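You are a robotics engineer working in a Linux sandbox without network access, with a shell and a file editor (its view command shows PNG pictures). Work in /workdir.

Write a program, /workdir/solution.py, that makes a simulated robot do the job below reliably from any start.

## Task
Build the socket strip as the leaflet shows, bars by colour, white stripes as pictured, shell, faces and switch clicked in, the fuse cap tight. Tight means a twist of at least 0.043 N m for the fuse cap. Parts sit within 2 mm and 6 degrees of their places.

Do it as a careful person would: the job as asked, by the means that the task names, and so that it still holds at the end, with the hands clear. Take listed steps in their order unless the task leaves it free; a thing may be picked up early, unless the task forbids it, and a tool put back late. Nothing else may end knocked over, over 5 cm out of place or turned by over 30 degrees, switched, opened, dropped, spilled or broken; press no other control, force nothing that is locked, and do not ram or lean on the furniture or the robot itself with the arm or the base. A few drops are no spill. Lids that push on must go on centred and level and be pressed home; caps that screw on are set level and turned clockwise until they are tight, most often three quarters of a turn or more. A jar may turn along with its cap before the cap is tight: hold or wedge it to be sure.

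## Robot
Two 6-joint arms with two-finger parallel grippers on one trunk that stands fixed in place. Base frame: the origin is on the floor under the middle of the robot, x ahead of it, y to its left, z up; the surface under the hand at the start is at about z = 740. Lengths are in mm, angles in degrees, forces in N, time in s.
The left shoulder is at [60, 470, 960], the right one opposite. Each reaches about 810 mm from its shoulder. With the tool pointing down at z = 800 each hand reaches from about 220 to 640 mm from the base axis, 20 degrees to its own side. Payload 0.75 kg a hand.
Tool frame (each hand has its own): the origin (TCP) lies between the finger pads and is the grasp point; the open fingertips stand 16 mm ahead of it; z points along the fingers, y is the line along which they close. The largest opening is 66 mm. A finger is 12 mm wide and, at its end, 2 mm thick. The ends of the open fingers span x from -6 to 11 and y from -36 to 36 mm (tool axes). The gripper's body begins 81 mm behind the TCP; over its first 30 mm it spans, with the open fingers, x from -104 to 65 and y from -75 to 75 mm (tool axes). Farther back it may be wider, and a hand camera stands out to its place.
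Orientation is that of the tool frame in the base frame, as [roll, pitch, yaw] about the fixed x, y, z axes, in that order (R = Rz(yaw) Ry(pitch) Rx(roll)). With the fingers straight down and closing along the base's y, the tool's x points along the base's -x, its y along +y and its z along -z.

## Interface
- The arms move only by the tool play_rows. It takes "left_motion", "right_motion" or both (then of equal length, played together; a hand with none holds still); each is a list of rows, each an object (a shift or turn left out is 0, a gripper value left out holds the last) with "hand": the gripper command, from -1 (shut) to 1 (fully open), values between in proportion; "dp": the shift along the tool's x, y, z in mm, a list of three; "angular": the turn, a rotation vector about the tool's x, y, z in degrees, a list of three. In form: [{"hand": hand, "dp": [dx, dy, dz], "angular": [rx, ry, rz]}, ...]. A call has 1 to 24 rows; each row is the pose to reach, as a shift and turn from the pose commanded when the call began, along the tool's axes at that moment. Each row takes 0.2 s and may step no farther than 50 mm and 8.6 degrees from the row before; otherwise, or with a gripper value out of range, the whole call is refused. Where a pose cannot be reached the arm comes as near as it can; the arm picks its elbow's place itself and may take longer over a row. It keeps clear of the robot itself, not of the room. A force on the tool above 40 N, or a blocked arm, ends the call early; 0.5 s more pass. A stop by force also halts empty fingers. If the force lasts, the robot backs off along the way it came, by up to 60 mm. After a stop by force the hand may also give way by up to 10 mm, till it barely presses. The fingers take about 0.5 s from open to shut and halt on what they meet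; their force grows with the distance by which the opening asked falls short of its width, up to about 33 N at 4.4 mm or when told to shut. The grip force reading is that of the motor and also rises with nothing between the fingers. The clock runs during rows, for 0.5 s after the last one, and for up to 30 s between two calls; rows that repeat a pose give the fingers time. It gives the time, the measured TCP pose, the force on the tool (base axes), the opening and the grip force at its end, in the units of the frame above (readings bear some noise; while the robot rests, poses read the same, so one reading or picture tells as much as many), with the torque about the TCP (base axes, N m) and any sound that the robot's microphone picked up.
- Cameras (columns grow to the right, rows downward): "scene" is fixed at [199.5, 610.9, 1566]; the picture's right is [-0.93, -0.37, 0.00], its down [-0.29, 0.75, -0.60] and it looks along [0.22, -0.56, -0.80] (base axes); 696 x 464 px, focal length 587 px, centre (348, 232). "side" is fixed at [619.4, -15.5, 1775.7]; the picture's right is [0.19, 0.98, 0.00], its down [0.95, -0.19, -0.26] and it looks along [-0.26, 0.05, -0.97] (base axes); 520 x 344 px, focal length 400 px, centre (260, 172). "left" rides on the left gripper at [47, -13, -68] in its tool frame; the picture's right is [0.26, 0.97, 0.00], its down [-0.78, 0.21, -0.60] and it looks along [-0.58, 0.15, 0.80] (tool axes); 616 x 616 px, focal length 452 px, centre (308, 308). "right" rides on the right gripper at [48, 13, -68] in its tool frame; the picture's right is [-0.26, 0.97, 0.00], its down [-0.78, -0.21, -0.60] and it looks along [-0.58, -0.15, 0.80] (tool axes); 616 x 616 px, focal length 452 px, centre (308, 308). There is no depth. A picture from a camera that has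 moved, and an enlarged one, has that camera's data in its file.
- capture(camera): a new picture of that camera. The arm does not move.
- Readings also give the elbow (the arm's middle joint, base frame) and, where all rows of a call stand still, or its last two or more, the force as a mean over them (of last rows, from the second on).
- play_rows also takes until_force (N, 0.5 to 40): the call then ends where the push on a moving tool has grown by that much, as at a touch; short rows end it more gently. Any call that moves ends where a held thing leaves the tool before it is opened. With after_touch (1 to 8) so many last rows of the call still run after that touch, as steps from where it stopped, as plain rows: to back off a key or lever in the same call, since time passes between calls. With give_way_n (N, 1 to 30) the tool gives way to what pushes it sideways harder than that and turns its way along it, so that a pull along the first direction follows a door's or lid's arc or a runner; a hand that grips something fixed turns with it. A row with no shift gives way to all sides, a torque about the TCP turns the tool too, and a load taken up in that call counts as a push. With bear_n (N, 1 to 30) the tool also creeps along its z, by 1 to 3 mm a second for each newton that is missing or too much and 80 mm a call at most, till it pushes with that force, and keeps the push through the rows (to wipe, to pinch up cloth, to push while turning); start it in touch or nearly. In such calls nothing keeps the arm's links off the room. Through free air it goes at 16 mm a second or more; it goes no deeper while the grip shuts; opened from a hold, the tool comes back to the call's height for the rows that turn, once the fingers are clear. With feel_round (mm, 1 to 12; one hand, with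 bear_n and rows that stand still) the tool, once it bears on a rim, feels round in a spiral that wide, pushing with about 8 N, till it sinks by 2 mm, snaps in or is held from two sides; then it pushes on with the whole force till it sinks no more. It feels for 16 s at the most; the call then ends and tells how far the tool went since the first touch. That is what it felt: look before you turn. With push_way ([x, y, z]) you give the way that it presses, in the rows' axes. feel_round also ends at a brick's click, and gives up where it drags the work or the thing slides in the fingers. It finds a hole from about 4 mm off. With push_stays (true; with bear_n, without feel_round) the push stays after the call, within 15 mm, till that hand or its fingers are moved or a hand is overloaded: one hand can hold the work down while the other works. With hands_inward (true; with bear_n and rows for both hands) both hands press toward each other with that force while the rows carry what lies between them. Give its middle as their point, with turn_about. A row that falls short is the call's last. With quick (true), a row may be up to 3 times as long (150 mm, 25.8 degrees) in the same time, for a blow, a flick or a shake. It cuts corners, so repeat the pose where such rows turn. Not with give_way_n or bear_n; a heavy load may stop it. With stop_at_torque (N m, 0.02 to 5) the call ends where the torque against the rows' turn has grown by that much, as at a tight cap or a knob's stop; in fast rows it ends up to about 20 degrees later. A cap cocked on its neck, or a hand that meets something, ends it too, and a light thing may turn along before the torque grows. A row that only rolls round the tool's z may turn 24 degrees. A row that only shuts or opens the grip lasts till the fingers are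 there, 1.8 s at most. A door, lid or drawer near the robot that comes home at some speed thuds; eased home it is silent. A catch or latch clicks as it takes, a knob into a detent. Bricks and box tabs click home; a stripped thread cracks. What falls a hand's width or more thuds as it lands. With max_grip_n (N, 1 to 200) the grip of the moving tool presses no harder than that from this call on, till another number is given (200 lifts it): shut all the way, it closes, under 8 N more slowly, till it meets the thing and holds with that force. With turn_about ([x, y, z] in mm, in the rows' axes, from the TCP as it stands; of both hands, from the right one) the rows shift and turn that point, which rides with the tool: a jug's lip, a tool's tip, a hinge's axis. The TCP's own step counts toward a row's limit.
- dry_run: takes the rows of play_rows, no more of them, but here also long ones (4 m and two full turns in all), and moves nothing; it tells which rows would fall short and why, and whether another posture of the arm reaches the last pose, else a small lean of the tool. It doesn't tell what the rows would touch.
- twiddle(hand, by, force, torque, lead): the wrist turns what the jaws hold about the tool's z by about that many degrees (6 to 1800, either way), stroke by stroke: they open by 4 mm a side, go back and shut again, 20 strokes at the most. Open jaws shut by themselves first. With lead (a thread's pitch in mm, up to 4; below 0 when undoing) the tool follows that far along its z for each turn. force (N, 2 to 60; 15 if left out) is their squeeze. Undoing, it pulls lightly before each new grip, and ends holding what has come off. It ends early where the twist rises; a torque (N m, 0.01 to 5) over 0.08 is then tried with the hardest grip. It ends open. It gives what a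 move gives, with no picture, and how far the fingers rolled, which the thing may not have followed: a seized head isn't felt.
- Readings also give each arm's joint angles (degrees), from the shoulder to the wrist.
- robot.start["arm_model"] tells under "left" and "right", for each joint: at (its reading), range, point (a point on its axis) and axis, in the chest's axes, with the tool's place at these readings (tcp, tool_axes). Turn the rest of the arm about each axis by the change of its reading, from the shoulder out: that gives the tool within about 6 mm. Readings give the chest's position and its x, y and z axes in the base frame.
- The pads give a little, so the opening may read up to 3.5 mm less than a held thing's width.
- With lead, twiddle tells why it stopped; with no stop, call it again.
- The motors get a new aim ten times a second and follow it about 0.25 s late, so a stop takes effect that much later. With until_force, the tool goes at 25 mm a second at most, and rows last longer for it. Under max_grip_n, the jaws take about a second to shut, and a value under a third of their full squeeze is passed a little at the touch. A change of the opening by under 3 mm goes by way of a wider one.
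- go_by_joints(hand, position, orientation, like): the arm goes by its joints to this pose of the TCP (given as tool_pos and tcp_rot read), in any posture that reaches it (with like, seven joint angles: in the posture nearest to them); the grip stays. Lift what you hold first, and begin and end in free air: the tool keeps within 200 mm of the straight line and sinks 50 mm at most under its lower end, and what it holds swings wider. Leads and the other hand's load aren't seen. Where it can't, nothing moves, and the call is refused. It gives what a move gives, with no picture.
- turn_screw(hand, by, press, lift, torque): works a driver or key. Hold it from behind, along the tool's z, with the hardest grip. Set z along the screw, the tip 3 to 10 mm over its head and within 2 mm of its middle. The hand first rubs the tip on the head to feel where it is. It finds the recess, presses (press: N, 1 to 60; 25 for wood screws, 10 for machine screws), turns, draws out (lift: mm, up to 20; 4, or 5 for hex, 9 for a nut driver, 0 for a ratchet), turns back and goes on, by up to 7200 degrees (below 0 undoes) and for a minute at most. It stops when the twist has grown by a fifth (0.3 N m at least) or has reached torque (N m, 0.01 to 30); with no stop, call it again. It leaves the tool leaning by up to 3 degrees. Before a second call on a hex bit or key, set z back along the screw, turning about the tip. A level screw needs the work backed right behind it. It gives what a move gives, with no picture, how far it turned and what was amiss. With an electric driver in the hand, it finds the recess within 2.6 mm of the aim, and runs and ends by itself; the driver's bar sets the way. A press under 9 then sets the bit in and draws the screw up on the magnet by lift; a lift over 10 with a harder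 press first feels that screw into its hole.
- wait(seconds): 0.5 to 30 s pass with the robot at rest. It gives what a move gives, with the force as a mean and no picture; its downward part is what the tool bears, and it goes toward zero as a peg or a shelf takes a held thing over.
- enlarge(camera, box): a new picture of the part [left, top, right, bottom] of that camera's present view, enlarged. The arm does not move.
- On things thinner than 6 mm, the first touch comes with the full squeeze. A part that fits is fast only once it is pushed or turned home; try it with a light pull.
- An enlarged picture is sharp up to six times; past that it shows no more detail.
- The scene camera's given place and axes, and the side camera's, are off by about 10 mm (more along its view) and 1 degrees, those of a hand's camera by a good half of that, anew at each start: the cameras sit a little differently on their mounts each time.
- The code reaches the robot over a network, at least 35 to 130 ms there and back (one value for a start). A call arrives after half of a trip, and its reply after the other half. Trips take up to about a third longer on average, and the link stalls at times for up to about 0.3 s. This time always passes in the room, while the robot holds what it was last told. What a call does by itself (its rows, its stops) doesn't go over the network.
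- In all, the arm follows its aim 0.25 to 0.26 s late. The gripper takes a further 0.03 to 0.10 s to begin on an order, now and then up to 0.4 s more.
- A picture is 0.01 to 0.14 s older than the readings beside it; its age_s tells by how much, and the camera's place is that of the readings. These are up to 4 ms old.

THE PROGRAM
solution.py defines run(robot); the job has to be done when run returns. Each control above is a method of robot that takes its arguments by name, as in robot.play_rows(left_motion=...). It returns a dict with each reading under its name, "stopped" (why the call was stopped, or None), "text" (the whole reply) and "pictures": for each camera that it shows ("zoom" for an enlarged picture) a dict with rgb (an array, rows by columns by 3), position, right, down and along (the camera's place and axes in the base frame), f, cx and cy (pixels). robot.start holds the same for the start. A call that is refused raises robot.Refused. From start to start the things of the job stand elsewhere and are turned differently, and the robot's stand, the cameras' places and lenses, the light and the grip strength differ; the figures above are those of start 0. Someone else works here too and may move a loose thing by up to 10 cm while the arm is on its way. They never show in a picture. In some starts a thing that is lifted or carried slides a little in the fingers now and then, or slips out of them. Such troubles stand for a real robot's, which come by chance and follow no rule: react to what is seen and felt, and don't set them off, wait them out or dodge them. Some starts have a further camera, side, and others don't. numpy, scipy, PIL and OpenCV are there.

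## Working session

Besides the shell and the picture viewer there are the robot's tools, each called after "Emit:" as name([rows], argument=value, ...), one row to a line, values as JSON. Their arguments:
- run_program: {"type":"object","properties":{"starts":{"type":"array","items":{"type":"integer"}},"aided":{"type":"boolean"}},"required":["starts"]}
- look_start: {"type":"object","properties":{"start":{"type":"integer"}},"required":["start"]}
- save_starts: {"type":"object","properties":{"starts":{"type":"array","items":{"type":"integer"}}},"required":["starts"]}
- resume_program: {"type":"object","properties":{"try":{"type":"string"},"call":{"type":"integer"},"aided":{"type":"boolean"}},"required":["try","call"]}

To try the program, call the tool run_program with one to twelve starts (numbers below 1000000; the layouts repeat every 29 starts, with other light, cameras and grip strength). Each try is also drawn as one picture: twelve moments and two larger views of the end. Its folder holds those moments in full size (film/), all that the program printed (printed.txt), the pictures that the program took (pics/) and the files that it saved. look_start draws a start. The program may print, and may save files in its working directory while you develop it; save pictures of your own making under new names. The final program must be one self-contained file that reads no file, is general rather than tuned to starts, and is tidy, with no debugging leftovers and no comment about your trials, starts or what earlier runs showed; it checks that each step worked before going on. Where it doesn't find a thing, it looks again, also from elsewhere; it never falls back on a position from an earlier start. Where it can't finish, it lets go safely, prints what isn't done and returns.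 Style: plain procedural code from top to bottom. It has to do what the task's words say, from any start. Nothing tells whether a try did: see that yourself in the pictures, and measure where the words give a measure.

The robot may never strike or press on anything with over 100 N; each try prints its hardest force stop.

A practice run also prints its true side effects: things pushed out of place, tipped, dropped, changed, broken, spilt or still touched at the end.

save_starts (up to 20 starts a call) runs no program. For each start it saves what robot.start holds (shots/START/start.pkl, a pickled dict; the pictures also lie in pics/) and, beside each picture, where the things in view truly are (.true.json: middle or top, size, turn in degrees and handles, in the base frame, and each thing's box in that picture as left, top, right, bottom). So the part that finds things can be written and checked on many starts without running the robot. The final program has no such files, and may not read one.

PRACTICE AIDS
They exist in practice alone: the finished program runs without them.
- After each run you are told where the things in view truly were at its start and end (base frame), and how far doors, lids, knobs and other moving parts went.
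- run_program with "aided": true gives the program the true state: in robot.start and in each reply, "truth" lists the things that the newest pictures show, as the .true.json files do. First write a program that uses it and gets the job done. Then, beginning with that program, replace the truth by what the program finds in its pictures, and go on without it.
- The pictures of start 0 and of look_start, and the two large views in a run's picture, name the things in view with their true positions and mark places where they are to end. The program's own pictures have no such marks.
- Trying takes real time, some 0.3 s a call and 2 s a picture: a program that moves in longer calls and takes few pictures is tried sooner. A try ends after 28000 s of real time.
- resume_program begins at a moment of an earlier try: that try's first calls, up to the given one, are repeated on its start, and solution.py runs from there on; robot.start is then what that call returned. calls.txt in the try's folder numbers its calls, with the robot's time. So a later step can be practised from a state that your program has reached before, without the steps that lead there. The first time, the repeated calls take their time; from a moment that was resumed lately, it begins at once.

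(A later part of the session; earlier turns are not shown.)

```bash
cd /workdir; cat src/40_vision.py src/50_survey.py
```

```text
# ---------------------------------------------------------------------------- fitting models

WIDE = ((2, 6), (2, 4), (1, 5), (1, 3), (0, 4), (0, 2))  # pyramid level, reach in its pixels
NARROW = WIDE[2:]


def camera_pose(picture):
    axes = np.array([picture["right"], picture["down"], picture["along"]]).T
    return pose(picture["position"], Rotation.from_matrix(axes).as_matrix())


def make_view(hand, picture):
    view = dict(hand=hand, rgb=picture["rgb"], f=picture["f"], width=ARM[hand]["width"],
                centre=np.array([picture["cx"], picture["cy"]]) - 0.5,
                q=joints_at(hand, camera_pose(picture) @ inv(ARM[hand]["given_mount"])))
    update_view(view)
    return view


def update_view(view):
    """Sets the view's camera pose by the calibration, and masks the fingers."""
    hand = view["hand"]
    view["tool"] = true_pose(hand, view["q"])
    view["camera"] = view["tool"] @ mount(hand)
    view["free"] = np.ones(view["rgb"].shape[:2], np.uint8)
    for side in (-1, 1):
        for backs in ((0, 45), (45, 72)):
            corners = []
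            for back in backs:
                rear, front, inner, outer = finger_section(view["width"], back)
                corners += [(x, side * y, 16 - back) for y in (inner, outer)
                            for x in (rear, front + 8 * (back > 45))]
            pixels = project(view, apply(view["tool"], np.array(corners))).clip(-9000, 9000)
            cv2.fillConvexPoly(view["free"], cv2.convexHull(np.round(pixels).astype(np.int32)), 0)
    view["free"] = cv2.erode(view["free"], np.ones((9, 9), np.uint8))


def snap(hand, point=None, radius=0):
    """A new view; given a point, enlarged to this radius around it."""
    if point is None:
        return make_view(hand, STATE["robot"].capture(camera=hand)["pictures"][hand])
    lens = ARM[hand]["lens"]
    p = apply(inv(tool(hand) @ mount(hand)), point)
    size = lens["size"]
    half = np.clip(lens["f"] * radius / p[2], size / 10, size / 2)
    u, v = np.clip(p[:2] / p[2] * lens["f"] + [lens["cx"], lens["cy"]], half, size - half)
    part = [int(u - half), int(v - half), int(u - half) + int(2 * half), int(v - half) + int(2 * half)]
    return make_view(hand, STATE["robot"].enlarge(camera=hand, box=part)["pictures"]["zoom"])


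def snap_blank(hand):
    """A view without a picture, to tell what the camera would see."""
    lens = ARM[hand]["lens"]
    view = dict(hand=hand, rgb=np.zeros((lens["size"],) * 2), f=lens["f"], width=ARM[hand]["width"],
                centre=np.array([lens["cx"], lens["cy"]]), q=ARM[hand]["q"])
    update_view(view)
    return view


def pyramid(view, level):
    if "levels" not in view:
        view["levels"] = [cv2.GaussianBlur(np.log(view["rgb"].astype(np.float32) + 20), (0, 0), 0.7)]
    while len(view["levels"]) <= level:
        view["levels"].append(cv2.pyrDown(view["levels"][-1]))
    return view["levels"][level]


def project(view, points):
    Q = apply(inv(view["camera"]), points)
    return Q[..., :2] / np.maximum(Q[..., 2:], 1) * view["f"] + view["centre"]


def in_sight(view, pixels):
    u, v = np.round(pixels).clip(-1, 9999).astype(int).T
    rows, columns = view["free"].shape
    seen = (u > 3) & (v > 3) & (u < columns - 4) & (v < rows - 4)
    seen[seen] = view["free"][v[seen], u[seen]] > 0
    return seen


def edge_normals(Q, D):
    """Unit normals in the picture of edges with these places and directions in the camera frame."""
    tangent = D[..., :2] - Q[..., :2] / Q[..., 2:] * D[..., 2:]
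    return unit(tangent)[..., ::-1] * [1, -1], norm(tangent, axis=-1)


def edges_in_view(view, model, T, screens=()):
    """The model's edges that are in sight: points, pixels, normals there and weights."""
    eye = view["camera"][:3, 3]
    P, D, W = visible_edges(model, apply(inv(T), eye))
    P, R = apply(T, P), view["camera"][:3, :3]
    Q = (P - eye) @ R
    normal, length = edge_normals(Q, D @ T[:3, :3].T @ R)
    pixels = project(view, P)
    keep = in_sight(view, pixels) & (length > 0.15) & (Q[:, 2] > 20)
    for kind, place in screens:
        back = inv(place)
        ahead = P[keep] + 0.8 * unit(eye - P[keep])
        keep[keep] = ~screened(MODEL[kind], apply(back, ahead), apply(back, eye))
    return P[keep], pixels[keep], normal[keep], W[keep]


def edge_candidates(view, pixels, normal, level, reach):
    """Offsets and strengths of the three strongest edges along each normal."""
    steps = np.arange(-reach - 2, reach + 3)
    tangent = normal[:, ::-1] * [1, -1]
    grid = (pixels[:, None, None] / 2**level + steps[:, None] * normal[:, None, None]
            + np.array([-1.5, 0, 1.5])[:, None, None] * tangent[:, None, None])
    profile = cv2.remap(pyramid(view, level), grid.reshape(len(pixels), -1, 2).astype(np.float32), None,
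                        cv2.INTER_LINEAR, borderMode=cv2.BORDER_REPLICATE)
    profile = profile.reshape(len(pixels), 3, -1, 3).mean(1)
    slope = norm(profile[:, 2:] - profile[:, :-2], axis=2)
    a, b, c = slope[:, :-2], slope[:, 1:-1], slope[:, 2:]
    strength = np.where((b >= a) & (b > c), b, 0)
    offset = steps[2:-2] + np.clip(0.5 * (a - c) / np.minimum(a - 2 * b + c, -1e-6), -1, 1)
    best = np.argsort(-strength, 1)[:, :3]
    return np.take_along_axis(offset, best, 1) * 2**level, np.take_along_axis(strength, best, 1)


def belief(shift, turn, axes=np.eye(3)):
    """The weight of a prior pose that is known to within this shift and turn along the axes."""
    weight = np.zeros((6, 6))
    weight[:3, :3] = axes / np.square(shift) @ axes.T
    weight[3:, 3:] = axes / np.square(turn) @ axes.T
    return weight


def pixel_slopes(view, P, normal, centre):
    """How far edges move along their normals as their body shifts, and turns about the centre."""
    Q = apply(inv(view["camera"]), P)
    slope = np.c_[normal, -np.sum(normal * Q[:, :2], 1) / Q[:, 2]] * view["f"] / Q[:, 2:]
    slope = slope @ view["camera"][:3, :3].T
    return np.c_[slope, np.radians(np.cross(P - centre, slope))]


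def fit(views, model, T, prior, stages=WIDE, screens=(), expected=None):
    """Fits a model's edges to the views. Gives the pose, a score (0 to 1) and the fit's weight."""
    expected = T if expected is None else expected
    for level, reach in stages:
        centre = apply(T, model["mid"])
        drift = np.r_[centre - apply(expected, model["mid"]), turn_of(T @ inv(expected))]
        rows = []
        for view in views:
            P, pixels, normal, W = edges_in_view(view, model, T, screens)
            if len(P):
                J = pixel_slopes(view, P, normal, centre)
                rows.append((J, W) + edge_candidates(view, pixels, normal, level, reach))
        if sum(len(row[0]) for row in rows) < 12:
            return T, 0.0, np.zeros((6, 6))
        J, W, offset, strength = (np.concatenate(column) for column in zip(*rows))
        quality = (strength / (strength + 0.06)) ** 2
        step, index = np.zeros(6), np.arange(len(J))
        for scale in np.geomspace(0.7 * reach, max(0.9, 0.2 * reach), 5) * 2**level:
            match = quality / (1 + ((offset - (J @ step)[:, None]) / scale) ** 2) ** 2
            best = match.argmax(1)
            weight = match[index, best] * W * 0.25 / scale**2
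            firmness = J.T @ (J * weight[:, None])
            step = np.linalg.solve(firmness + prior, J.T @ (weight * offset[index, best]) - prior @ drift)
        T = nudged(T, step, centre)
    return T, float(match[index, best] @ W / W.sum()), firmness


def edge_maps(view, level, margin):
    """For twelve directions, how much of an edge with that normal each pixel shows."""
    gx, gy = (cv2.Sobel(pyramid(view, level), cv2.CV_32F, *d) / 4 for d in ((1, 0), (0, 1)))
    xx, xy, yy = (gx * gx).sum(2), (gx * gy).sum(2), (gy * gy).sum(2)
    strength, direction = np.sqrt(xx + yy), 0.5 * np.arctan2(2 * xy, xx - yy)
    strength = strength / (strength + 0.12) * view["free"][:: 2**level, :: 2**level]
    maps = [cv2.GaussianBlur(strength * np.cos(direction - k * np.float32(np.pi / 12)) ** 8, (0, 0), 0.7)
            for k in range(12)]
    maps = np.pad(maps, ((0, 0), (margin, margin + 1), (margin, margin + 1)))
    return np.lib.stride_tricks.sliding_window_view(maps, (2 * margin + 1,) * 2, (1, 2))


def direction_bins(normal):
    return np.round(np.arctan2(normal[..., 1], normal[..., 0]) * 12 / np.pi).astype(int) % 12


def slide(view, model, guesses, level, margin, screens=()):
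    """Slides each guess over the picture to where its edges match best; the best come first."""
    maps = edge_maps(view, level, margin)
    found = []
    for T in guesses:
        P, pixels, normal, W = edges_in_view(view, model, T, screens)
        some = slice(None, None, len(P) // 300 + 1)
        if len(P) > 12:
            u, v = np.round(pixels[some] / 2**level).astype(int).T
            score = np.tensordot(W[some], maps[direction_bins(normal[some]), v, u], 1) / W[some].sum()
            row, column = np.unravel_index(score.argmax(), score.shape)
            depth = apply(inv(view["camera"]), P)[:, 2].mean()
            shift = np.array([column - margin, row - margin, 0]) * 2**level * depth / view["f"]
            found.append((score.max(), moved(T, view["camera"][:3, :3] @ shift)))
    return [T for _, T in sorted(found, key=lambda pair: -pair[0])]


def best_fit(views, model, guesses, prior, **options):
    results = [fit(views, model, T, prior, **options) for T in guesses]
    return max(results, key=lambda result: result[1], default=(None, 0.0, None))


# ---------------------------------------------------------------------------- survey

# Where the left hand's camera looks (x, y), from how far, and the tool's yaw and tilt.
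SURVEY = ((470, 50, 400, -35, 0), (440, 90, 330, 90, -37), (440, 270, 390, -20, -20),
          (470, 60, 350, -105, -5), (460, 60, 390, 170, -35), (480, 250, 400, -175, -30))

ERROR_SIZES = np.array([0.5, 0.5, 0.5, 2.5, 2.5, 2.5, 10, 5, 5, 7, 7, 7, 1.2, 1.2, 1.2])
MAP_CELL = 2.0
MAP_XY = np.dstack(np.mgrid[200:800:MAP_CELL, -520:520:MAP_CELL])


def looking(hand, point, distance, yaw, tilt):
    """The tool pose that has the point in the middle of the picture."""
    T = downward(np.zeros(3), yaw, tilt)
    camera = T @ mount(hand)
    return moved(T, point - camera[..., :3, 2] * distance - camera[..., :3, 3])


def begin(robot):
    STATE.update(robot=robot, mishaps=0)
    for hand in HANDS:
        picture = robot.start["pictures"][hand]
        ARM[hand] = dict(errors=np.zeros(15), bias=np.zeros(6), held=None,
                         given_mount=inv(read_pose(robot.start, hand)) @ camera_pose(picture),
                         lens=dict(f=picture["f"], cx=picture["cx"], cy=picture["cy"], size=len(picture["rgb"])))
    take_in(robot.start)
    for hand in HANDS:
        q = ARM[hand]["q"]
        ARM[hand]["aim"] = q - trailing(q, np.zeros(6))


def plan_view(view, picture, z):
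    """The picture laid onto the map's grid at this height, and where it is valid."""
    pixels = project(view, np.dstack([MAP_XY, np.full(MAP_XY.shape[:2], z)]))
    pixels = pixels.clip(-99, 9999).astype(np.float32)
    return (cv2.remap(picture, pixels, None, cv2.INTER_LINEAR),
            cv2.remap(view["free"], pixels, None, cv2.INTER_NEAREST).astype(np.float32))


def shell_guesses(view):
    """Places and turns of light bars of a shell's size with something darker on both sides."""
    light, valid = plan_view(view, pyramid(view, 0).min(2), BOARD_Z + 18)
    layers = cv2.resize(np.dstack([light * valid, valid]), None, fx=0.5, fy=0.5, interpolation=cv2.INTER_AREA)
    middle = cv2.resize(MAP_XY, layers.shape[1::-1], interpolation=cv2.INTER_AREA)
    grid = np.dstack(np.mgrid[-35:36, -35:36]) * 2 * MAP_CELL
    yaws, scores = np.arange(0, 180, 6), []
    for yaw in yaws:
        along, across = np.moveaxis(grid @ about(2, yaw)[:2, :2], 2, 0)
        sums = [cv2.filter2D(layers, -1, np.float32(band / band.sum()), borderType=cv2.BORDER_CONSTANT)
                for band in ((abs(along) < 128) & (abs(across - y) < half)
                             for y, half in ((0, 24), (-41, 7), (41, 7)))]
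        inner, *beside = (s[..., 0] / np.maximum(s[..., 1], 0.01) for s in sums)
        scores.append((inner - np.maximum(*beside)) * np.sqrt(sums[0][..., 1].clip(0)) * (sums[0][..., 1] > 0.3))
    score, yaw, guesses = np.max(scores, 0), yaws[np.argmax(scores, 0)], []
    for _ in range(3):
        cell = np.unravel_index(score.argmax(), score.shape)
        if score[cell] > 0.1:
            guesses.append(flat(*middle[cell], BOARD_Z, yaw[cell]))
            along, across = np.moveaxis((middle - middle[cell]) @ about(2, yaw[cell])[:2, :2], 2, 0)
            score[(abs(along) < 200) & (abs(across) < 45)] = 0
    return guesses


def sighting(view, name, T, firmness):
    """A fitted pose of a landmark, or of the fingers, for the calibration."""
    doubt = inv(firmness + belief(100, 30)) + inv(belief(0.3, 0.06))
    return dict(hand=view["hand"], q=view["q"], name=name, seen=inv(view["camera"]) @ T,
                root=np.linalg.cholesky(inv(doubt)).T)


def calibrate(sightings, views):
    """Finds the arms' errors with which all sightings show the landmarks flat and in one place."""
    names = sorted({s["name"] for s in sightings} - {"fingers"})

    def sighted(s, errors):
        return true_pose(s["hand"], s["q"], errors) @ mount(s["hand"], errors) @ s["seen"]

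    def misfit(s, x):
        errors = x[:, 15 * HANDS.index(s["hand"]):][:, :15]
        T = sighted(s, errors)
        if s["name"] == "fingers":
            expected, mid = true_pose(s["hand"], s["q"], errors), np.zeros(3)
        else:
            place = x[:, 30 + 3 * names.index(s["name"]):]
            expected, mid = flat(place[:, 0], place[:, 1], BOARD_Z, place[:, 2]), MODEL[s["name"]]["mid"]
        return np.c_[apply(T, mid) - apply(expected, mid), turn_of(T @ inv(expected))] @ s["root"].T

    x = [ARM[hand]["errors"] for hand in HANDS]
    for name in names:
        T = np.array([sighted(s, ARM[s["hand"]]["errors"]) for s in sightings if s["name"] == name])
        typical = T[np.sqrt(norm((T[:, None] - T) * [90, 90, 90, 1], axis=(2, 3))).sum(1).argmin()]
        x.append([*typical[:2, 3], yaw_of(typical)])
    x = np.concatenate(x)
    weight = 1 / np.r_[ERROR_SIZES, ERROR_SIZES, np.full(3 * len(names), 1e4)] ** 2
    for tolerance in np.r_[np.geomspace(100, 4, 7), 4]:
        trials = x + np.r_[np.zeros((1, len(x))), np.eye(len(x)) * 1e-3]
        e = np.stack([misfit(s, trials) for s in sightings], 1)
        trust = 1 / (1 + (norm(e[0], axis=1) / tolerance) ** 2)
        e = (e * trust[:, None]).reshape(len(trials), -1)
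        J = (e[1:] - e[0]).T / 1e-3
        x = x - np.linalg.solve(J.T @ J + np.diag(weight), J.T @ e[0] + weight * x)
    ARM["left"]["errors"], ARM["right"]["errors"] = x[:15], x[15:30]
    for s, value in zip(sightings, trust):
        s["trust"] = value
    for view in views:
        update_view(view)
    return {name: flat(a, b, BOARD_Z, yaw) for name, (a, b, yaw) in zip(names, x[30:].reshape(-1, 3))}


def find_shell(view, kind, guesses, prior):
    guesses = [T @ flat(x, 0, 0, yaw) for T in guesses for yaw in (0, 180) for x in (-40, 0, 40)]
    return best_fit([view], MODEL[kind], slide(view, MODEL[kind], guesses, 1, 14)[:3], prior)


def fused(views, pictures, z):
    """The mean of the views' pictures on the map."""
    layers = [plan_view(view, picture, z) for view, picture in zip(views, pictures)]
    count = sum(valid for _, valid in layers)
    return sum(layer * valid for layer, valid in layers) / np.maximum(count, 1), count > 0


def on_map(T, kind, margin=0):
    """The map's cells under a thing that lies flat."""
    local = (MAP_XY - T[:2, 3]) @ T[:2, :2]
    model = MODEL[kind]
    return ((local > model["low"][:2] - margin) & (local < model["high"][:2] + margin)).all(2)


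def find_board(views, shell):
    """The board is the patch that has the colour of the shell's surroundings."""
    around = on_map(shell, "lower", 45) & ~on_map(shell, "lower", 20)
    layers = [plan_view(view, pyramid(view, 0), BOARD_Z) for view in views]
    votes = count = 0
    for layer, valid in layers:
        ring = layer[around & (valid > 0)]
        if len(ring) > 300:
            darker = ring[ring[:, 1] <= np.median(ring[:, 1])]
            change = layer - np.median(darker, 0)
            alike = (abs(change[..., 1]) < 0.4) & (abs(change[..., 2] - change[..., 0]) < 0.12)
            votes, count = votes + alike * valid, count + valid
    patch = cv2.morphologyEx(np.uint8(votes > count / 2), cv2.MORPH_OPEN, np.ones((5, 5), np.uint8))
    labels = cv2.connectedComponents(patch)[1]
    cells = MAP_XY[labels == np.bincount(labels[around & (patch > 0)]).argmax()]
    middle, (length, width), yaw = cv2.minAreaRect(cells.astype(np.float32))
    guess = flat(*middle, BOARD_Z, yaw + 90 * (width > length))
    guesses = [guess @ flat(x, y, 0) for x in (0, -20, 20) for y in (0, -20, 20)]
    return best_fit(views, MODEL["board"], guesses, belief([20, 20, 0.1], [0.01, 0.01, 3]))[0]


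def sight_fingers(views):
    """Fits the fingers to all views of one camera, which tells how that sits on its hand."""
    first = views[0]
    views = [dict(view, camera=first["camera"], free=np.ones_like(view["free"])) for view in views]
    shifts = np.mgrid[-6:7:6, -6:7:6, -18:19:6].reshape(3, -1).T @ first["camera"][:3, :3].T
    model = finger_model(first["width"])
    rough = best_fit(views[:3], model, moved(first["tool"], shifts), belief(6, 0.7), stages=WIDE[:4])[0]
    T, score, firmness = fit(views, model, rough, belief(3, 1), NARROW)
    say("fingers", score)
    return [sighting(first, "fingers", T, firmness / 3)] * 3 if score > 0.45 else []


def sight_shells(views):
    """Searches each view for the two shells."""
    sightings = []
    for view in views:
        guesses = shell_guesses(view)
        found = {kind: find_shell(view, kind, guesses, belief(30, 6)) for kind in ("lower", "upper")}
        for kind, (T, score, firmness) in found.items():
            rivals = [other for U, other, _ in found.values()
                      if other > score > 0 and norm(U[:2, 3] - T[:2, 3]) < 60]
            if score > 0.5 and not rivals:
                sightings.append(sighting(view, kind, T, firmness))
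    return sightings


def sight_landmarks(views, places):
    """Fits the landmarks in each view, from where they are thought to be."""
    sightings = []
    for view in views:
        for name, place in places.items():
            screens = [(other, T) for other, T in places.items() if other not in (name, "board")]
            T, score, firmness = fit([view], MODEL[name], place, belief(10, 2), screens=screens)
            if score > 0.4:
                sightings.append(sighting(view, name, T, firmness))
    return sightings


def calibrate_by(views):
    """Calibrates both arms by their fingers, the shells and the board, and gives the places of these."""
    fingers = [s for hand in HANDS for s in sight_fingers([view for view in views if view["hand"] == hand])]
    if len({s["hand"] for s in fingers}) < 2:
        return None
    calibrate(fingers, views)
    places = calibrate(fingers + sight_shells(views), views)
    for turn in range(3):
        if not {"lower", "upper"} <= set(places):
            return None
        if turn == 1:
            places["board"] = find_board(views, places["lower"])
        sightings = sight_landmarks(views, places)
        places = calibrate(fingers + sightings, views)
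    trusted = [s["hand"] for s in sightings if s["trust"] > 0.5]
    say("calibrated", [trusted.count(hand) for hand in HANDS], len(sightings))
    return places if len(places) == 3 and min(map(trusted.count, HANDS)) >= 6 else None


def survey_views(hand, shift=(0, 0)):
    views, side = [], SIDE[hand]
    for x, y, distance, yaw, tilt in SURVEY:
        goal = looking(hand, np.array([x + shift[0], side * y + shift[1], BOARD_Z]), distance, side * yaw, tilt)
        if within_range(joints_for(hand, goal)):
            bring(hand, goal)
            views.append(snap(hand))
    return views


def look_at(point, radius, toward=Z, hands=HANDS, unlike=(), distance=190):
    """A close view of the point, from about the given direction and not from those of others."""
    yaw, tilt = (a.ravel() for a in np.meshgrid(np.arange(0, 360, 15), np.arange(-45, 31, 7.5)))
    options = []
    for hand in hands:
        poses = looking(hand, point, distance, yaw, tilt)
        back = -(poses @ mount(hand))[:, :3, 2]
        lowest = apply(poses, carried_points(hand))[..., 2].min(1)
        poses = moved(poses, back * (np.maximum(BOARD_Z + 80 - lowest, 0) / back[:, 2])[:, None])
        q = joints_for(hand, poses)
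        cost = angle_between(back, toward) + 0.12 * abs(q - ARM[hand]["q"]).max(1)
        cost += 25 * (hand != STATE.get("active")) + 1000 * ~within_range(q, 3)
        cost += 4 * np.maximum(angle_between(back, Z) - 45, 0)
        for view in unlike:
            cost += 3 * np.maximum(40 - angle_between(back, view["camera"][:3, 3] - point), 0)
        options.append((cost.min(), hand, poses[cost.argmin()]))
    cost, hand, goal = min(options, key=lambda option: option[0])
    if cost >= 1000:
        raise OutOfReach("no camera reaches the place %s" % point.round())
    bring(hand, goal)
    return snap(hand, point, radius)
```

```bash
cd /workdir; cat src/60_finding.py
```

```text
# ---------------------------------------------------------------------------- finding the parts

PAINT = {"face": "blue", "shutter": "orange", "switch": "red", "inlet": "black", "holder": "black",
         "cap": "black", "fuse": "white"}
SLEEVES = {"brown bar": "orange", "green bar": "green", "blue bar": "blue"}
LEAST_MERIT = {"blue": 0.45, "orange": 0.3, "red": 0.22, "black": 0.09, "white": 0.09, "green": 0.3}
LOOSE = ("inlet", "holder", "switch", "cap", *("%s %d" % (kind, k) for kind in ("shutter", "face") for k in (1, 2, 3)))
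# The middle and half width of each colour's hue, and its least saturation.
HUES = {"blue": (230, 14, 0.25), "orange": (16, 7, 0.3), "red": (0, 9, 0.25), "wood": (34, 9, 0.15),
        "green": (115, 30, 0.25)}
# Places on a part that are lighter (1) or darker (-1) than the rest of it.
SPOTS = {"face": ([(x, 19, 15.6) for x in (-8, 0, 8)], 1),
         "inlet": ([(-8.4, y, z) for y, z in PINS], 1),
         "cap": ([(x, y, -0.3) for x in (-1, 1) for y in (-1, 1)], -1)}


def paint_of(name):
    return SLEEVES.get(name) or PAINT.get(THING[name]["kind"], "white")


def balance_white(views):
    """Takes each camera's white from the upper shell."""
    top = on_map(THING["upper"]["pose"], "upper", -4)
    for hand in HANDS:
        layers = [plan_view(view, view["rgb"], BOARD_Z + 23) for view in views if view["hand"] == hand]
        pixels = np.concatenate([layer[top & (valid > 0)] for layer, valid in layers])
        ARM[hand]["white"] = np.median(pixels, 0)


def ramp(value, zero, one):
    return np.clip((value - zero) / (one - zero), 0, 1).astype(np.float32)


def colours(view):
    """For each colour of the parts, how well every pixel matches it (0 to 1)."""
    if "colours" not in view:
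        smooth = cv2.GaussianBlur(view["rgb"].astype(np.float32), (0, 0), 0.8)
        balanced = smooth / np.float32(ARM[view["hand"]]["white"])
        hue, saturation, value = cv2.split(cv2.cvtColor(balanced, cv2.COLOR_RGB2HSV))
        view["colours"] = {
            name: ramp(abs((hue - middle + 180) % 360 - 180), half + 2, half - 2) * ramp(saturation, least, least + 0.1)
            for name, (middle, half, least) in HUES.items()}
        small = cv2.resize(value, None, fx=113 / view["f"], fy=113 / view["f"], interpolation=cv2.INTER_AREA)
        usual = cv2.resize(cv2.medianBlur(np.uint8(np.clip(160 * small, 0, 255)), 25), value.shape) / 160
        darker = np.log((usual + 0.03) / (value + 0.03))
        grey = ramp(saturation - 0.02 / (value + 0.01), 0.16, 0.08)
        view["colours"]["black"] = grey * (ramp(value, 0.5, 0.3) + ramp(darker, 0.1, 0.5)) / 2
        view["colours"]["white"] = grey * ramp(darker, -0.1, -0.4)
    return view["colours"]


def directions(count):
    """Unit vectors spread evenly over the sphere."""
    k = np.arange(count)
    return about(2, 137.5 * k) @ about(1, np.degrees(np.arccos((2 * k + 1) / count - 1))) @ Z


def turned_alike(kind, turns, R, degrees):
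    """Which of the turns leave the part standing as R does, to within this angle."""
    alike = alike_seats(kind, pose(R=R))[:, :3, :3]
    return (turns.reshape(-1, 9) @ alike.reshape(-1, 9).T).max(1) > 1 + 2 * np.cos(np.radians(degrees))


@lru_cache(None)
def turns_of(kind):
    """Orientations of the part all round, without those that look alike."""
    tilts = np.array([swing(down, -Z) for down in np.r_[-np.eye(3)[::-1], np.eye(3), directions(180)]])
    turns = (about(2, np.arange(0, 360, 12)) @ tilts[:, None]).reshape(-1, 3, 3)
    keep = np.ones(len(turns), bool)
    for k, R in enumerate(turns):
        if keep[k]:
            keep[k + 1:] &= ~turned_alike(kind, turns[k + 1:], R, 10)
    return turns[keep]


@lru_cache(None)
def aspects_of(kind):
    """For eyes all round the part, a sample of the edges in sight and the length of them all."""
    model, eyes, samples = MODEL[kind], directions(400), []
    for eye in eyes:
        P, D, W = visible_edges(model, model["mid"] + 190 * eye)
        some = np.searchsorted(np.cumsum(W), (spread(96, 1)[:, 0] + 1) / 2 * W.sum())
        samples.append((P[some] - model["mid"], D[some], W.sum() * model["spacing"]))
    return eyes, *map(np.array, zip(*samples))


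def coloured_edge_maps(view, colour, point, cell, margin):
    """Edge maps round the point with pixels of this size. Edges near the colour count most."""
    zoom = apply(inv(view["camera"]), point)[2] / view["f"] / cell
    small = [cv2.resize(layer, None, fx=zoom, fy=zoom, interpolation=cv2.INTER_AREA)
             for layer in (pyramid(view, 0), colours(view)[colour], np.float32(view["free"]))]
    weight = small[2] * (0.3 + 0.7 * cv2.dilate(small[1], np.ones((3, 3))))
    return edge_maps(dict(levels=small[:1], free=weight), 0, margin), zoom


def search(views, kind, colour, point, count=24):
    """Poses near the point, resting a little below it, in which the part's edges match the views best."""
    model, turns = MODEL[kind], turns_of(kind)
    eyes, points, ways, lengths = aspects_of(kind)
    cell = norm(model["high"] - model["low"]) / 36
    lift = -(turns[:, 2] @ (hull_of(kind) - model["mid"]).T).min(1)
    middles = point + (lift[:, None] - 10.5) * Z
    shifts = np.mgrid[-10:11, -10:11, -3:4].reshape(3, -1).T * [cell, cell, 2.3]
    total = np.zeros((len(turns), len(shifts)), np.float32)
    for view in views:
        maps, zoom = coloured_edge_maps(view, colour, point, cell, 14)
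        column, row = np.round((project(view, point + shifts) - project(view, point)) * zoom + 14).clip(0, 28).astype(int).T
        back = inv(view["camera"]) @ pose(middles, turns)
        aspect = (inv(back)[:, :3, 3] @ eyes.T).argmax(1)
        Q = apply(back, points[aspect])
        bins = direction_bins(edge_normals(Q, ways[aspect] @ back[:, :3, :3].transpose(0, 2, 1))[0])
        pixels = (Q[..., :2] / Q[..., 2:] * view["f"] + view["centre"] + 0.5) * zoom
        u, v = np.moveaxis(pixels.astype(int).clip(0, maps.shape[1] - 1), 2, 0)
        for k in range(len(turns)):
            total[k] += (maps[bins[k], v[k], u[k]].mean(0)[row, column] - 0.07) * lengths[aspect[k]]
    score, guesses = total.max(1), []
    for _ in range(count):
        k = score.argmax()
        guesses.append(pose(middles[k] + shifts[total[k].argmax()] - turns[k] @ model["mid"], turns[k]))
        score[turned_alike(kind, turns, turns[k], 18)] = -np.inf
    return guesses


def corners_of(shape):
    form, _, low, high = shape
    ring = about(2, np.arange(45, 405, 90 if form == "box" else 22.5))[:, :, 0] * (2**0.5 if form == "box" else 1)
    return (low + high) / 2 + np.r_[ring + Z, ring - Z] * (high - low) / 2


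def silhouette(view, kind, T):
    """The pixels that the coloured blocks of the part cover."""
    drawn = np.zeros(view["free"].shape, np.uint8)
    for shape in MODEL[kind]["shapes"][{"switch": 1, "bar": 4}.get(kind, 0):]:
        if shape[1]:
            pixels = project(view, apply(T, corners_of(shape))).clip(-999, 9999).astype(np.int32)
            cv2.fillConvexPoly(drawn, cv2.convexHull(pixels), 1)
    return drawn


def colour_match(view, kind, colour, T):
    """How much more of the part's colour there is within its outline than just outside."""
    drawn, layer = silhouette(view, kind, T), colours(view)[colour]
    size = int(view["f"] * 5 / apply(inv(view["camera"]), T[:3, 3])[2]) | 1
    around = cv2.dilate(drawn, np.ones((size, size), np.uint8)) - drawn
    within, outside = (cv2.mean(layer, mask * view["free"])[0] for mask in (drawn, around))
    return (within - outside) * (0.1 if colour in ("black", "white") else 0.5)


def spot_match(view, kind, T):
    """How well the part's light or dark spots show (-1 to 1)."""
    if kind not in SPOTS:
        return 0
    spots, sign = np.array(SPOTS[kind][0], float), SPOTS[kind][1]
    pixels = project(view, apply(T, spots))
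    seen = in_sight(view, pixels) & ~screened(MODEL[kind], spots, apply(inv(T), view["camera"][:3, 3]))
    if not seen.any():
        return 0
    light, (u, v) = pyramid(view, 0).min(2), np.round(pixels[seen]).astype(int).T
    usual = np.median(light[silhouette(view, kind, T) > 0])
    return np.tanh(2 * sign * (light[v, u] - usual)).sum() / len(spots)


def lying_flat(kind, T):
    """The nearest pose with a side of the part level, and the angle to it."""
    k = abs(T[2, :3]).argmax()
    turn = turn_of(swing(T[:3, k] * np.sign(T[2, k]), Z))
    return nudged(T, np.r_[0, 0, 0, turn], apply(T, MODEL[kind]["mid"])), norm(turn)


def fit_resting(views, kind, T, stages):
    """Fits a loose part; one that is nearly level is taken to be level."""
    level, angle = lying_flat(kind, T)
    if angle < 7:
        return fit(views, MODEL[kind], level, belief(3, [0.05, 0.05, 10]), stages)[:2]
    return fit(views, MODEL[kind], T, belief(3, 10), stages)[:2]


def merit(views, kind, colour, T, level):
    """How well a fitted pose explains the views. Parts rest on something, mostly upright."""
    model, values = MODEL[kind], []
    for view in views:
        U, score, _ = fit([view], model, T, belief(0.7, 0.5), WIDE[3:])
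        length = edges_in_view(view, model, U)[3].sum() * model["spacing"]
        values.append((score - 0.2) * length / (6 * norm(model["high"] - model["low"]))
                      + colour_match(view, kind, colour, U) + 0.12 * spot_match(view, kind, U))
    lowest = apply(T, hull_of(kind))[:, 2].min()
    return (np.mean(values) + 0.01 * T[2, 2] + 0.02 * (lying_flat(kind, T)[1] < 1)
            - 0.03 * abs(lowest - np.clip(lowest, level - 18, level - 3)))


def variants(kind, T):
    """Poses that are easily taken for this one."""
    mid = MODEL[kind]["mid"]
    turns = {"holder": about(2, np.arange(15, 90, 15)), "inlet": about(0, [90, 180, 270]),
             "face": about(2, [90, 180, 270]), "cap": about(0, [180])}.get(kind, [])
    return [T @ pose(mid - R @ mid, R) for R in turns]


def recognise(views, kind, colour, point):
    """The merit and the pose of this kind of part, taken for what lies at the point."""
    fits = [fit_resting(views, kind, T, WIDE[:4]) for T in search(views, kind, colour, point)]
    poses = [T for T, _ in sorted(fits, key=lambda pair: -pair[1])[:8]]
    for _ in range(2):
        poses = [fit_resting(views, kind, T, WIDE[2:5])[0] for T in poses]
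        value, T = max(((merit(views, kind, colour, T, point[2]), T) for T in poses), key=lambda pair: pair[0])
        poses = [T, lying_flat(kind, T)[0], *variants(kind, T)]
    return value, T


def supports():
    return {name: thing for name, thing in THING.items()
            if name in ("rack", "block", "upper", "lower") and thing["pose"] is not None}


def vacant(colour, near):
    """The map's cells where no known thing could be taken for a part of this colour.

    Only round the place where a part was lost may it lie on top of something.
    """
    free = np.ones(MAP_XY.shape[:2], bool)
    for name, thing in THING.items():
        alike = colour in ("black", "white", PAINT.get(thing["kind"])) or thing["kind"] == "bar"
        if alike and thing["pose"] is not None:
            corners = apply(thing["pose"], hull_of(thing["kind"]))[:, :2]
            cells = np.round((corners - MAP_XY[0, 0]) / MAP_CELL).astype(np.int32)[:, ::-1]
            under = cv2.fillConvexPoly(np.zeros(free.shape, np.uint8), cv2.convexHull(cells.copy()), 1) > 0
            if near is not None and name in supports():
                under &= norm(MAP_XY - near[:2], axis=2) > 100
            free &= ~under
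    return free


def blobs(views, colour, near):
    """Places where a patch of this colour and of a part's size lies, with its clearness."""
    level = np.full(MAP_XY.shape[:2], BOARD_Z + 5)
    for thing in supports().values():
        level[on_map(thing["pose"], thing["kind"])] = BOARD_Z + 5 + MODEL[thing["kind"]]["high"][2]
    layer, seen = fused(views, [colours(view)[colour] for view in views], level)
    layer = np.float32(layer * ndimage.binary_erosion(vacant(colour, near), iterations=2, border_value=1))
    size = {"blue": 18, "black": 8}.get(colour, 7) / MAP_CELL
    middle = cv2.GaussianBlur(layer, (0, 0), size / 2)
    around = [ndimage.shift(middle, 3 * size * about(2, a)[:2, 0], order=0) for a in range(0, 360, 15)]
    score = (middle - np.minimum(around[:12], around[12:]).max(0)) * seen
    beyond = abs((MAP_XY - STATE["board"][:2, 3]) @ STATE["board"][:2, :2]) - MODEL["board"]["high"][:2]
    score *= ramp(beyond.max(2), 250, 50)
    found = []
    while score.max() > 0.08 and len(found) < 16:
        cell = np.unravel_index(score.argmax(), score.shape)
        found.append((score[cell], np.r_[MAP_XY[cell], level[cell]]))
        score[norm(MAP_XY - MAP_XY[cell], axis=2) < 2.2 * size * MAP_CELL] = 0
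    return found


def examine(point, names):
    """Looks closely at the point, and gives the pose to that one of these parts that lies there."""
    kinds = sorted({THING[name]["kind"] for name in names})
    colour = paint_of(names[0])
    least, views = LEAST_MERIT[colour], []
    for count in (3, 2):
        for _ in range(count):
            views.append(look_at(point, max(map(radius_of, names)) + 18, unlike=views[-3:]))
        value, T, kind = max(((*recognise(views, kind, colour, point), kind) for kind in kinds), key=lambda found: found[0])
        middle = apply(T, MODEL[kind]["mid"])
        point = np.r_[middle[:2], point[2]]
        say("examine", kind, round(value, 2), middle, "tilt", angle_between(T[:3, 2], Z).round(), yaw_of(T).round())
        if not least / 2 < value < least + 0.06:
            break
    taken = [name for name, thing in THING.items() if thing["kind"] == kind != "bar" and thing["pose"] is not None
             and norm(middle_of(name) - middle) < radius_of(name) / 2]
    if value < least or taken:
        return
    if kind == "inlet":
        views.append(look_at(point, 35, toward=unit(0.9 * Z - T[:3, 0])))
        T = recognise(views, kind, colour, point)[1]
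    name = next(name for name in names if THING[name]["kind"] == kind)
    lowest = apply(T, hull_of(kind))[:, 2].min()
    for level in (TABLE_Z, BOARD_Z):
        if abs(lowest - level) < 1.8:
            T = moved(T, (level - lowest) * Z)
    THING[name]["pose"] = T
    note(name, views[-1], T, value, np.eye(6))


def missing(names):
    return [name for name in names if THING[name]["pose"] is None]


def find_parts(views, names, near=None):
    """Examines the patches of the parts' colours, the clearest first, until all are found."""
    for colour in sorted(set(map(paint_of, names)), reverse=True):
        alike = [name for name in names if paint_of(name) == colour]
        found = blobs(views, colour, near)
        if near is not None:
            found.sort(key=lambda blob: -blob[0] / (1 + (norm(blob[1] - near) / 150) ** 2))
        for _, point in found:
            if missing(alike) and vacant(colour, near)[tuple(np.int32((point[:2] - MAP_XY[0, 0]) / MAP_CELL))]:
                with suppress(OutOfReach):
                    examine(point, missing(alike))


def whiteness(views, point):
    """How much of something light and grey, as the fuse is, the views show round the point."""
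    layer = fused(views, [colours(view)["white"] for view in views], point[2])[0]
    return layer[norm(MAP_XY - point[:2], axis=2) < 8].sum()


def find_stands(views):
    """Finds the wooden rack and block on the board, and the bars and the fuse that stand in them."""
    wood = fused(views, [colours(view)["wood"] for view in views], BOARD_Z + 10)[0] > 0.5
    wood = ndimage.binary_fill_holes(wood & on_map(STATE["board"], "board", -8))
    labels, count = ndimage.label(ndimage.binary_opening(wood, iterations=4))
    boxes = [cv2.minAreaRect(np.float32(MAP_XY[labels == k + 1])) for k in range(count)]
    for kind in ("rack", "block"):
        model = MODEL[kind]
        misfits = [norm(sorted(size)[::-1] - (model["high"] - model["low"])[:2]) for _, size, _ in boxes]
        if min(misfits, default=99) > 40:
            raise Trouble("the %s is not to be seen" % kind)
        middle, (length, width), yaw = boxes[np.argmin(misfits)]
        guesses = [flat(*middle, BOARD_Z, yaw + 90 * (width > length) + turn) @ flat(-model["mid"][0], 0, 0)
                   for turn in (0, 180)]
        view = look_at(np.r_[middle, BOARD_Z + 10], 100, distance=240)
        guess = max(guesses, key=lambda T: whiteness(views, apply(T, 30 * Z)))
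        THING[kind]["pose"] = fit([view], model, guess, belief([5, 5, 0.3], [0.1, 0.1, 3]))[0]
        note(kind, view, THING[kind]["pose"], 0, np.eye(6))
        if kind == "rack":
            find_bars(view)
    find_fuse()


def find_fuse():
    """Looks whether the fuse stands in the block."""
    T, views = moved(THING["block"]["pose"], 2 * Z), []
    for way in (1, -1):
        views.append(look_at(apply(T, 20 * Z), 45, Z + way * T[:3, 1], unlike=views))
    T, score, _ = fit(views, MODEL["fuse"], T, belief([3, 3, 0.5], 0.5), screens=[("block", THING["block"]["pose"])])
    note("fuse", views[0], T, score, np.eye(6))
    if score > 0.3:
        THING["fuse"]["pose"] = T


def find_bars(view):
    """Tells by their sleeves' colours which bar stands in which slot of the rack."""
    slots = THING["rack"]["pose"] @ flat(0, np.array([-35, 0, 35]), 2)
    sleeves = np.mgrid[-36:37:8, -2:3, 13:14].reshape(3, -1).T
    u, v = np.moveaxis(project(view, apply(slots, sleeves)).astype(int).clip(0, len(view["free"]) - 1), 2, 0)
    for name in missing(SLEEVES):
        share = colours(view)[SLEEVES[name]][v, u].mean(1)
        say(name, np.round(share * 100))
        if share.max() > 0.2:
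            THING[name]["pose"] = slots[share.argmax()]


def find_flat(name):
    """Finds a big flat thing that may no longer be where it was."""
    thing, views = THING[name], []
    model, last = MODEL[thing["kind"]], thing["pose"]
    others = [middle_of(other) for other in ("lower", "upper") if other != name and other in THING]
    guesses = list(last @ flat(*np.mgrid[-70:71:70, -70:71:70, 0:1, -48:49:6].reshape(4, -1)))
    free = [hand for hand in HANDS if not ARM[hand]["held"]]
    for hands in (free, HANDS, HANDS):
        with suppress(OutOfReach):
            views.append(look_at(last[:3, 3], 400, hands=hands, unlike=views, distance=360))
            slid = [T for T in slide(views[-1], model, guesses, 2, 14) if all(norm(T[:3, 3] - p) > 40 for p in others)]
            found = []
            for guess in [last] + slid[:10]:
                set_pose(name, guess)
                found.append(fit(views[-1:], model, guess, belief([30, 30, 0.3], [0.2, 0.2, 6]), WIDE, screens_for(name)))
            T, score, _ = max(found, key=lambda result: result[1])
            set_pose(name, last)
            note(name, views[-1], T, score, np.eye(6))
            if score > 0.45:
                return set_pose(name, flat(*T[:2, 3], last[2, 3], yaw_of(T)))
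    raise Trouble("the %s is not to be seen" % name)


def find_again(name):
    """Finds a thing that has shifted or fallen: in its stand, round its last place, or anywhere."""
    if name in ("lower", "upper"):
        return find_flat(name)
    near = middle_of(name) * [1, 1, 0] + (BOARD_Z + 5) * Z
    THING[name]["pose"], views = None, []
    if name in SLEEVES:
        find_flat("rack")
        find_bars(look_at(middle_of("rack"), 100, distance=240))
    if name == "fuse":
        find_flat("block")
        find_fuse()
    if missing([name]):
        for _ in range(3):
            views.append(look_at(near, 400, unlike=views, distance=330))
        find_parts(views, [name], near)
    if missing([name]):
        find_parts(survey_views("left") + survey_views("right"), [name], near)
    if missing([name]):
        raise Trouble("the %s is not to be seen" % name)


def survey():
    """Calibrates the arms and finds everything, with a second and third round from other places."""
    for name in ("lower", "upper", "rack", "block", "fuse", *SLEEVES, *LOOSE):
        THING[name] = dict(kind=next(word for word in name.split() if word in MODEL), pose=None)
    for shift in ((0, 0), (-30, 40), (20, -50)):
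        views = survey_views("left", shift) + survey_views("right", shift)
        if missing(["lower"]):
            places = calibrate_by(views)
            if places is None:
                continue
            STATE["board"] = places["board"]
            THING["lower"]["pose"], THING["upper"]["pose"] = places["lower"], places["upper"]
            balance_white(views)
        with suppress(Trouble):
            if missing(["rack", "block", "fuse", *SLEEVES]):
                find_stands(views)
            find_parts(views, missing(LOOSE))
        if not missing(THING):
            return
    raise Trouble("not found: " + ", ".join(missing(THING)))
```

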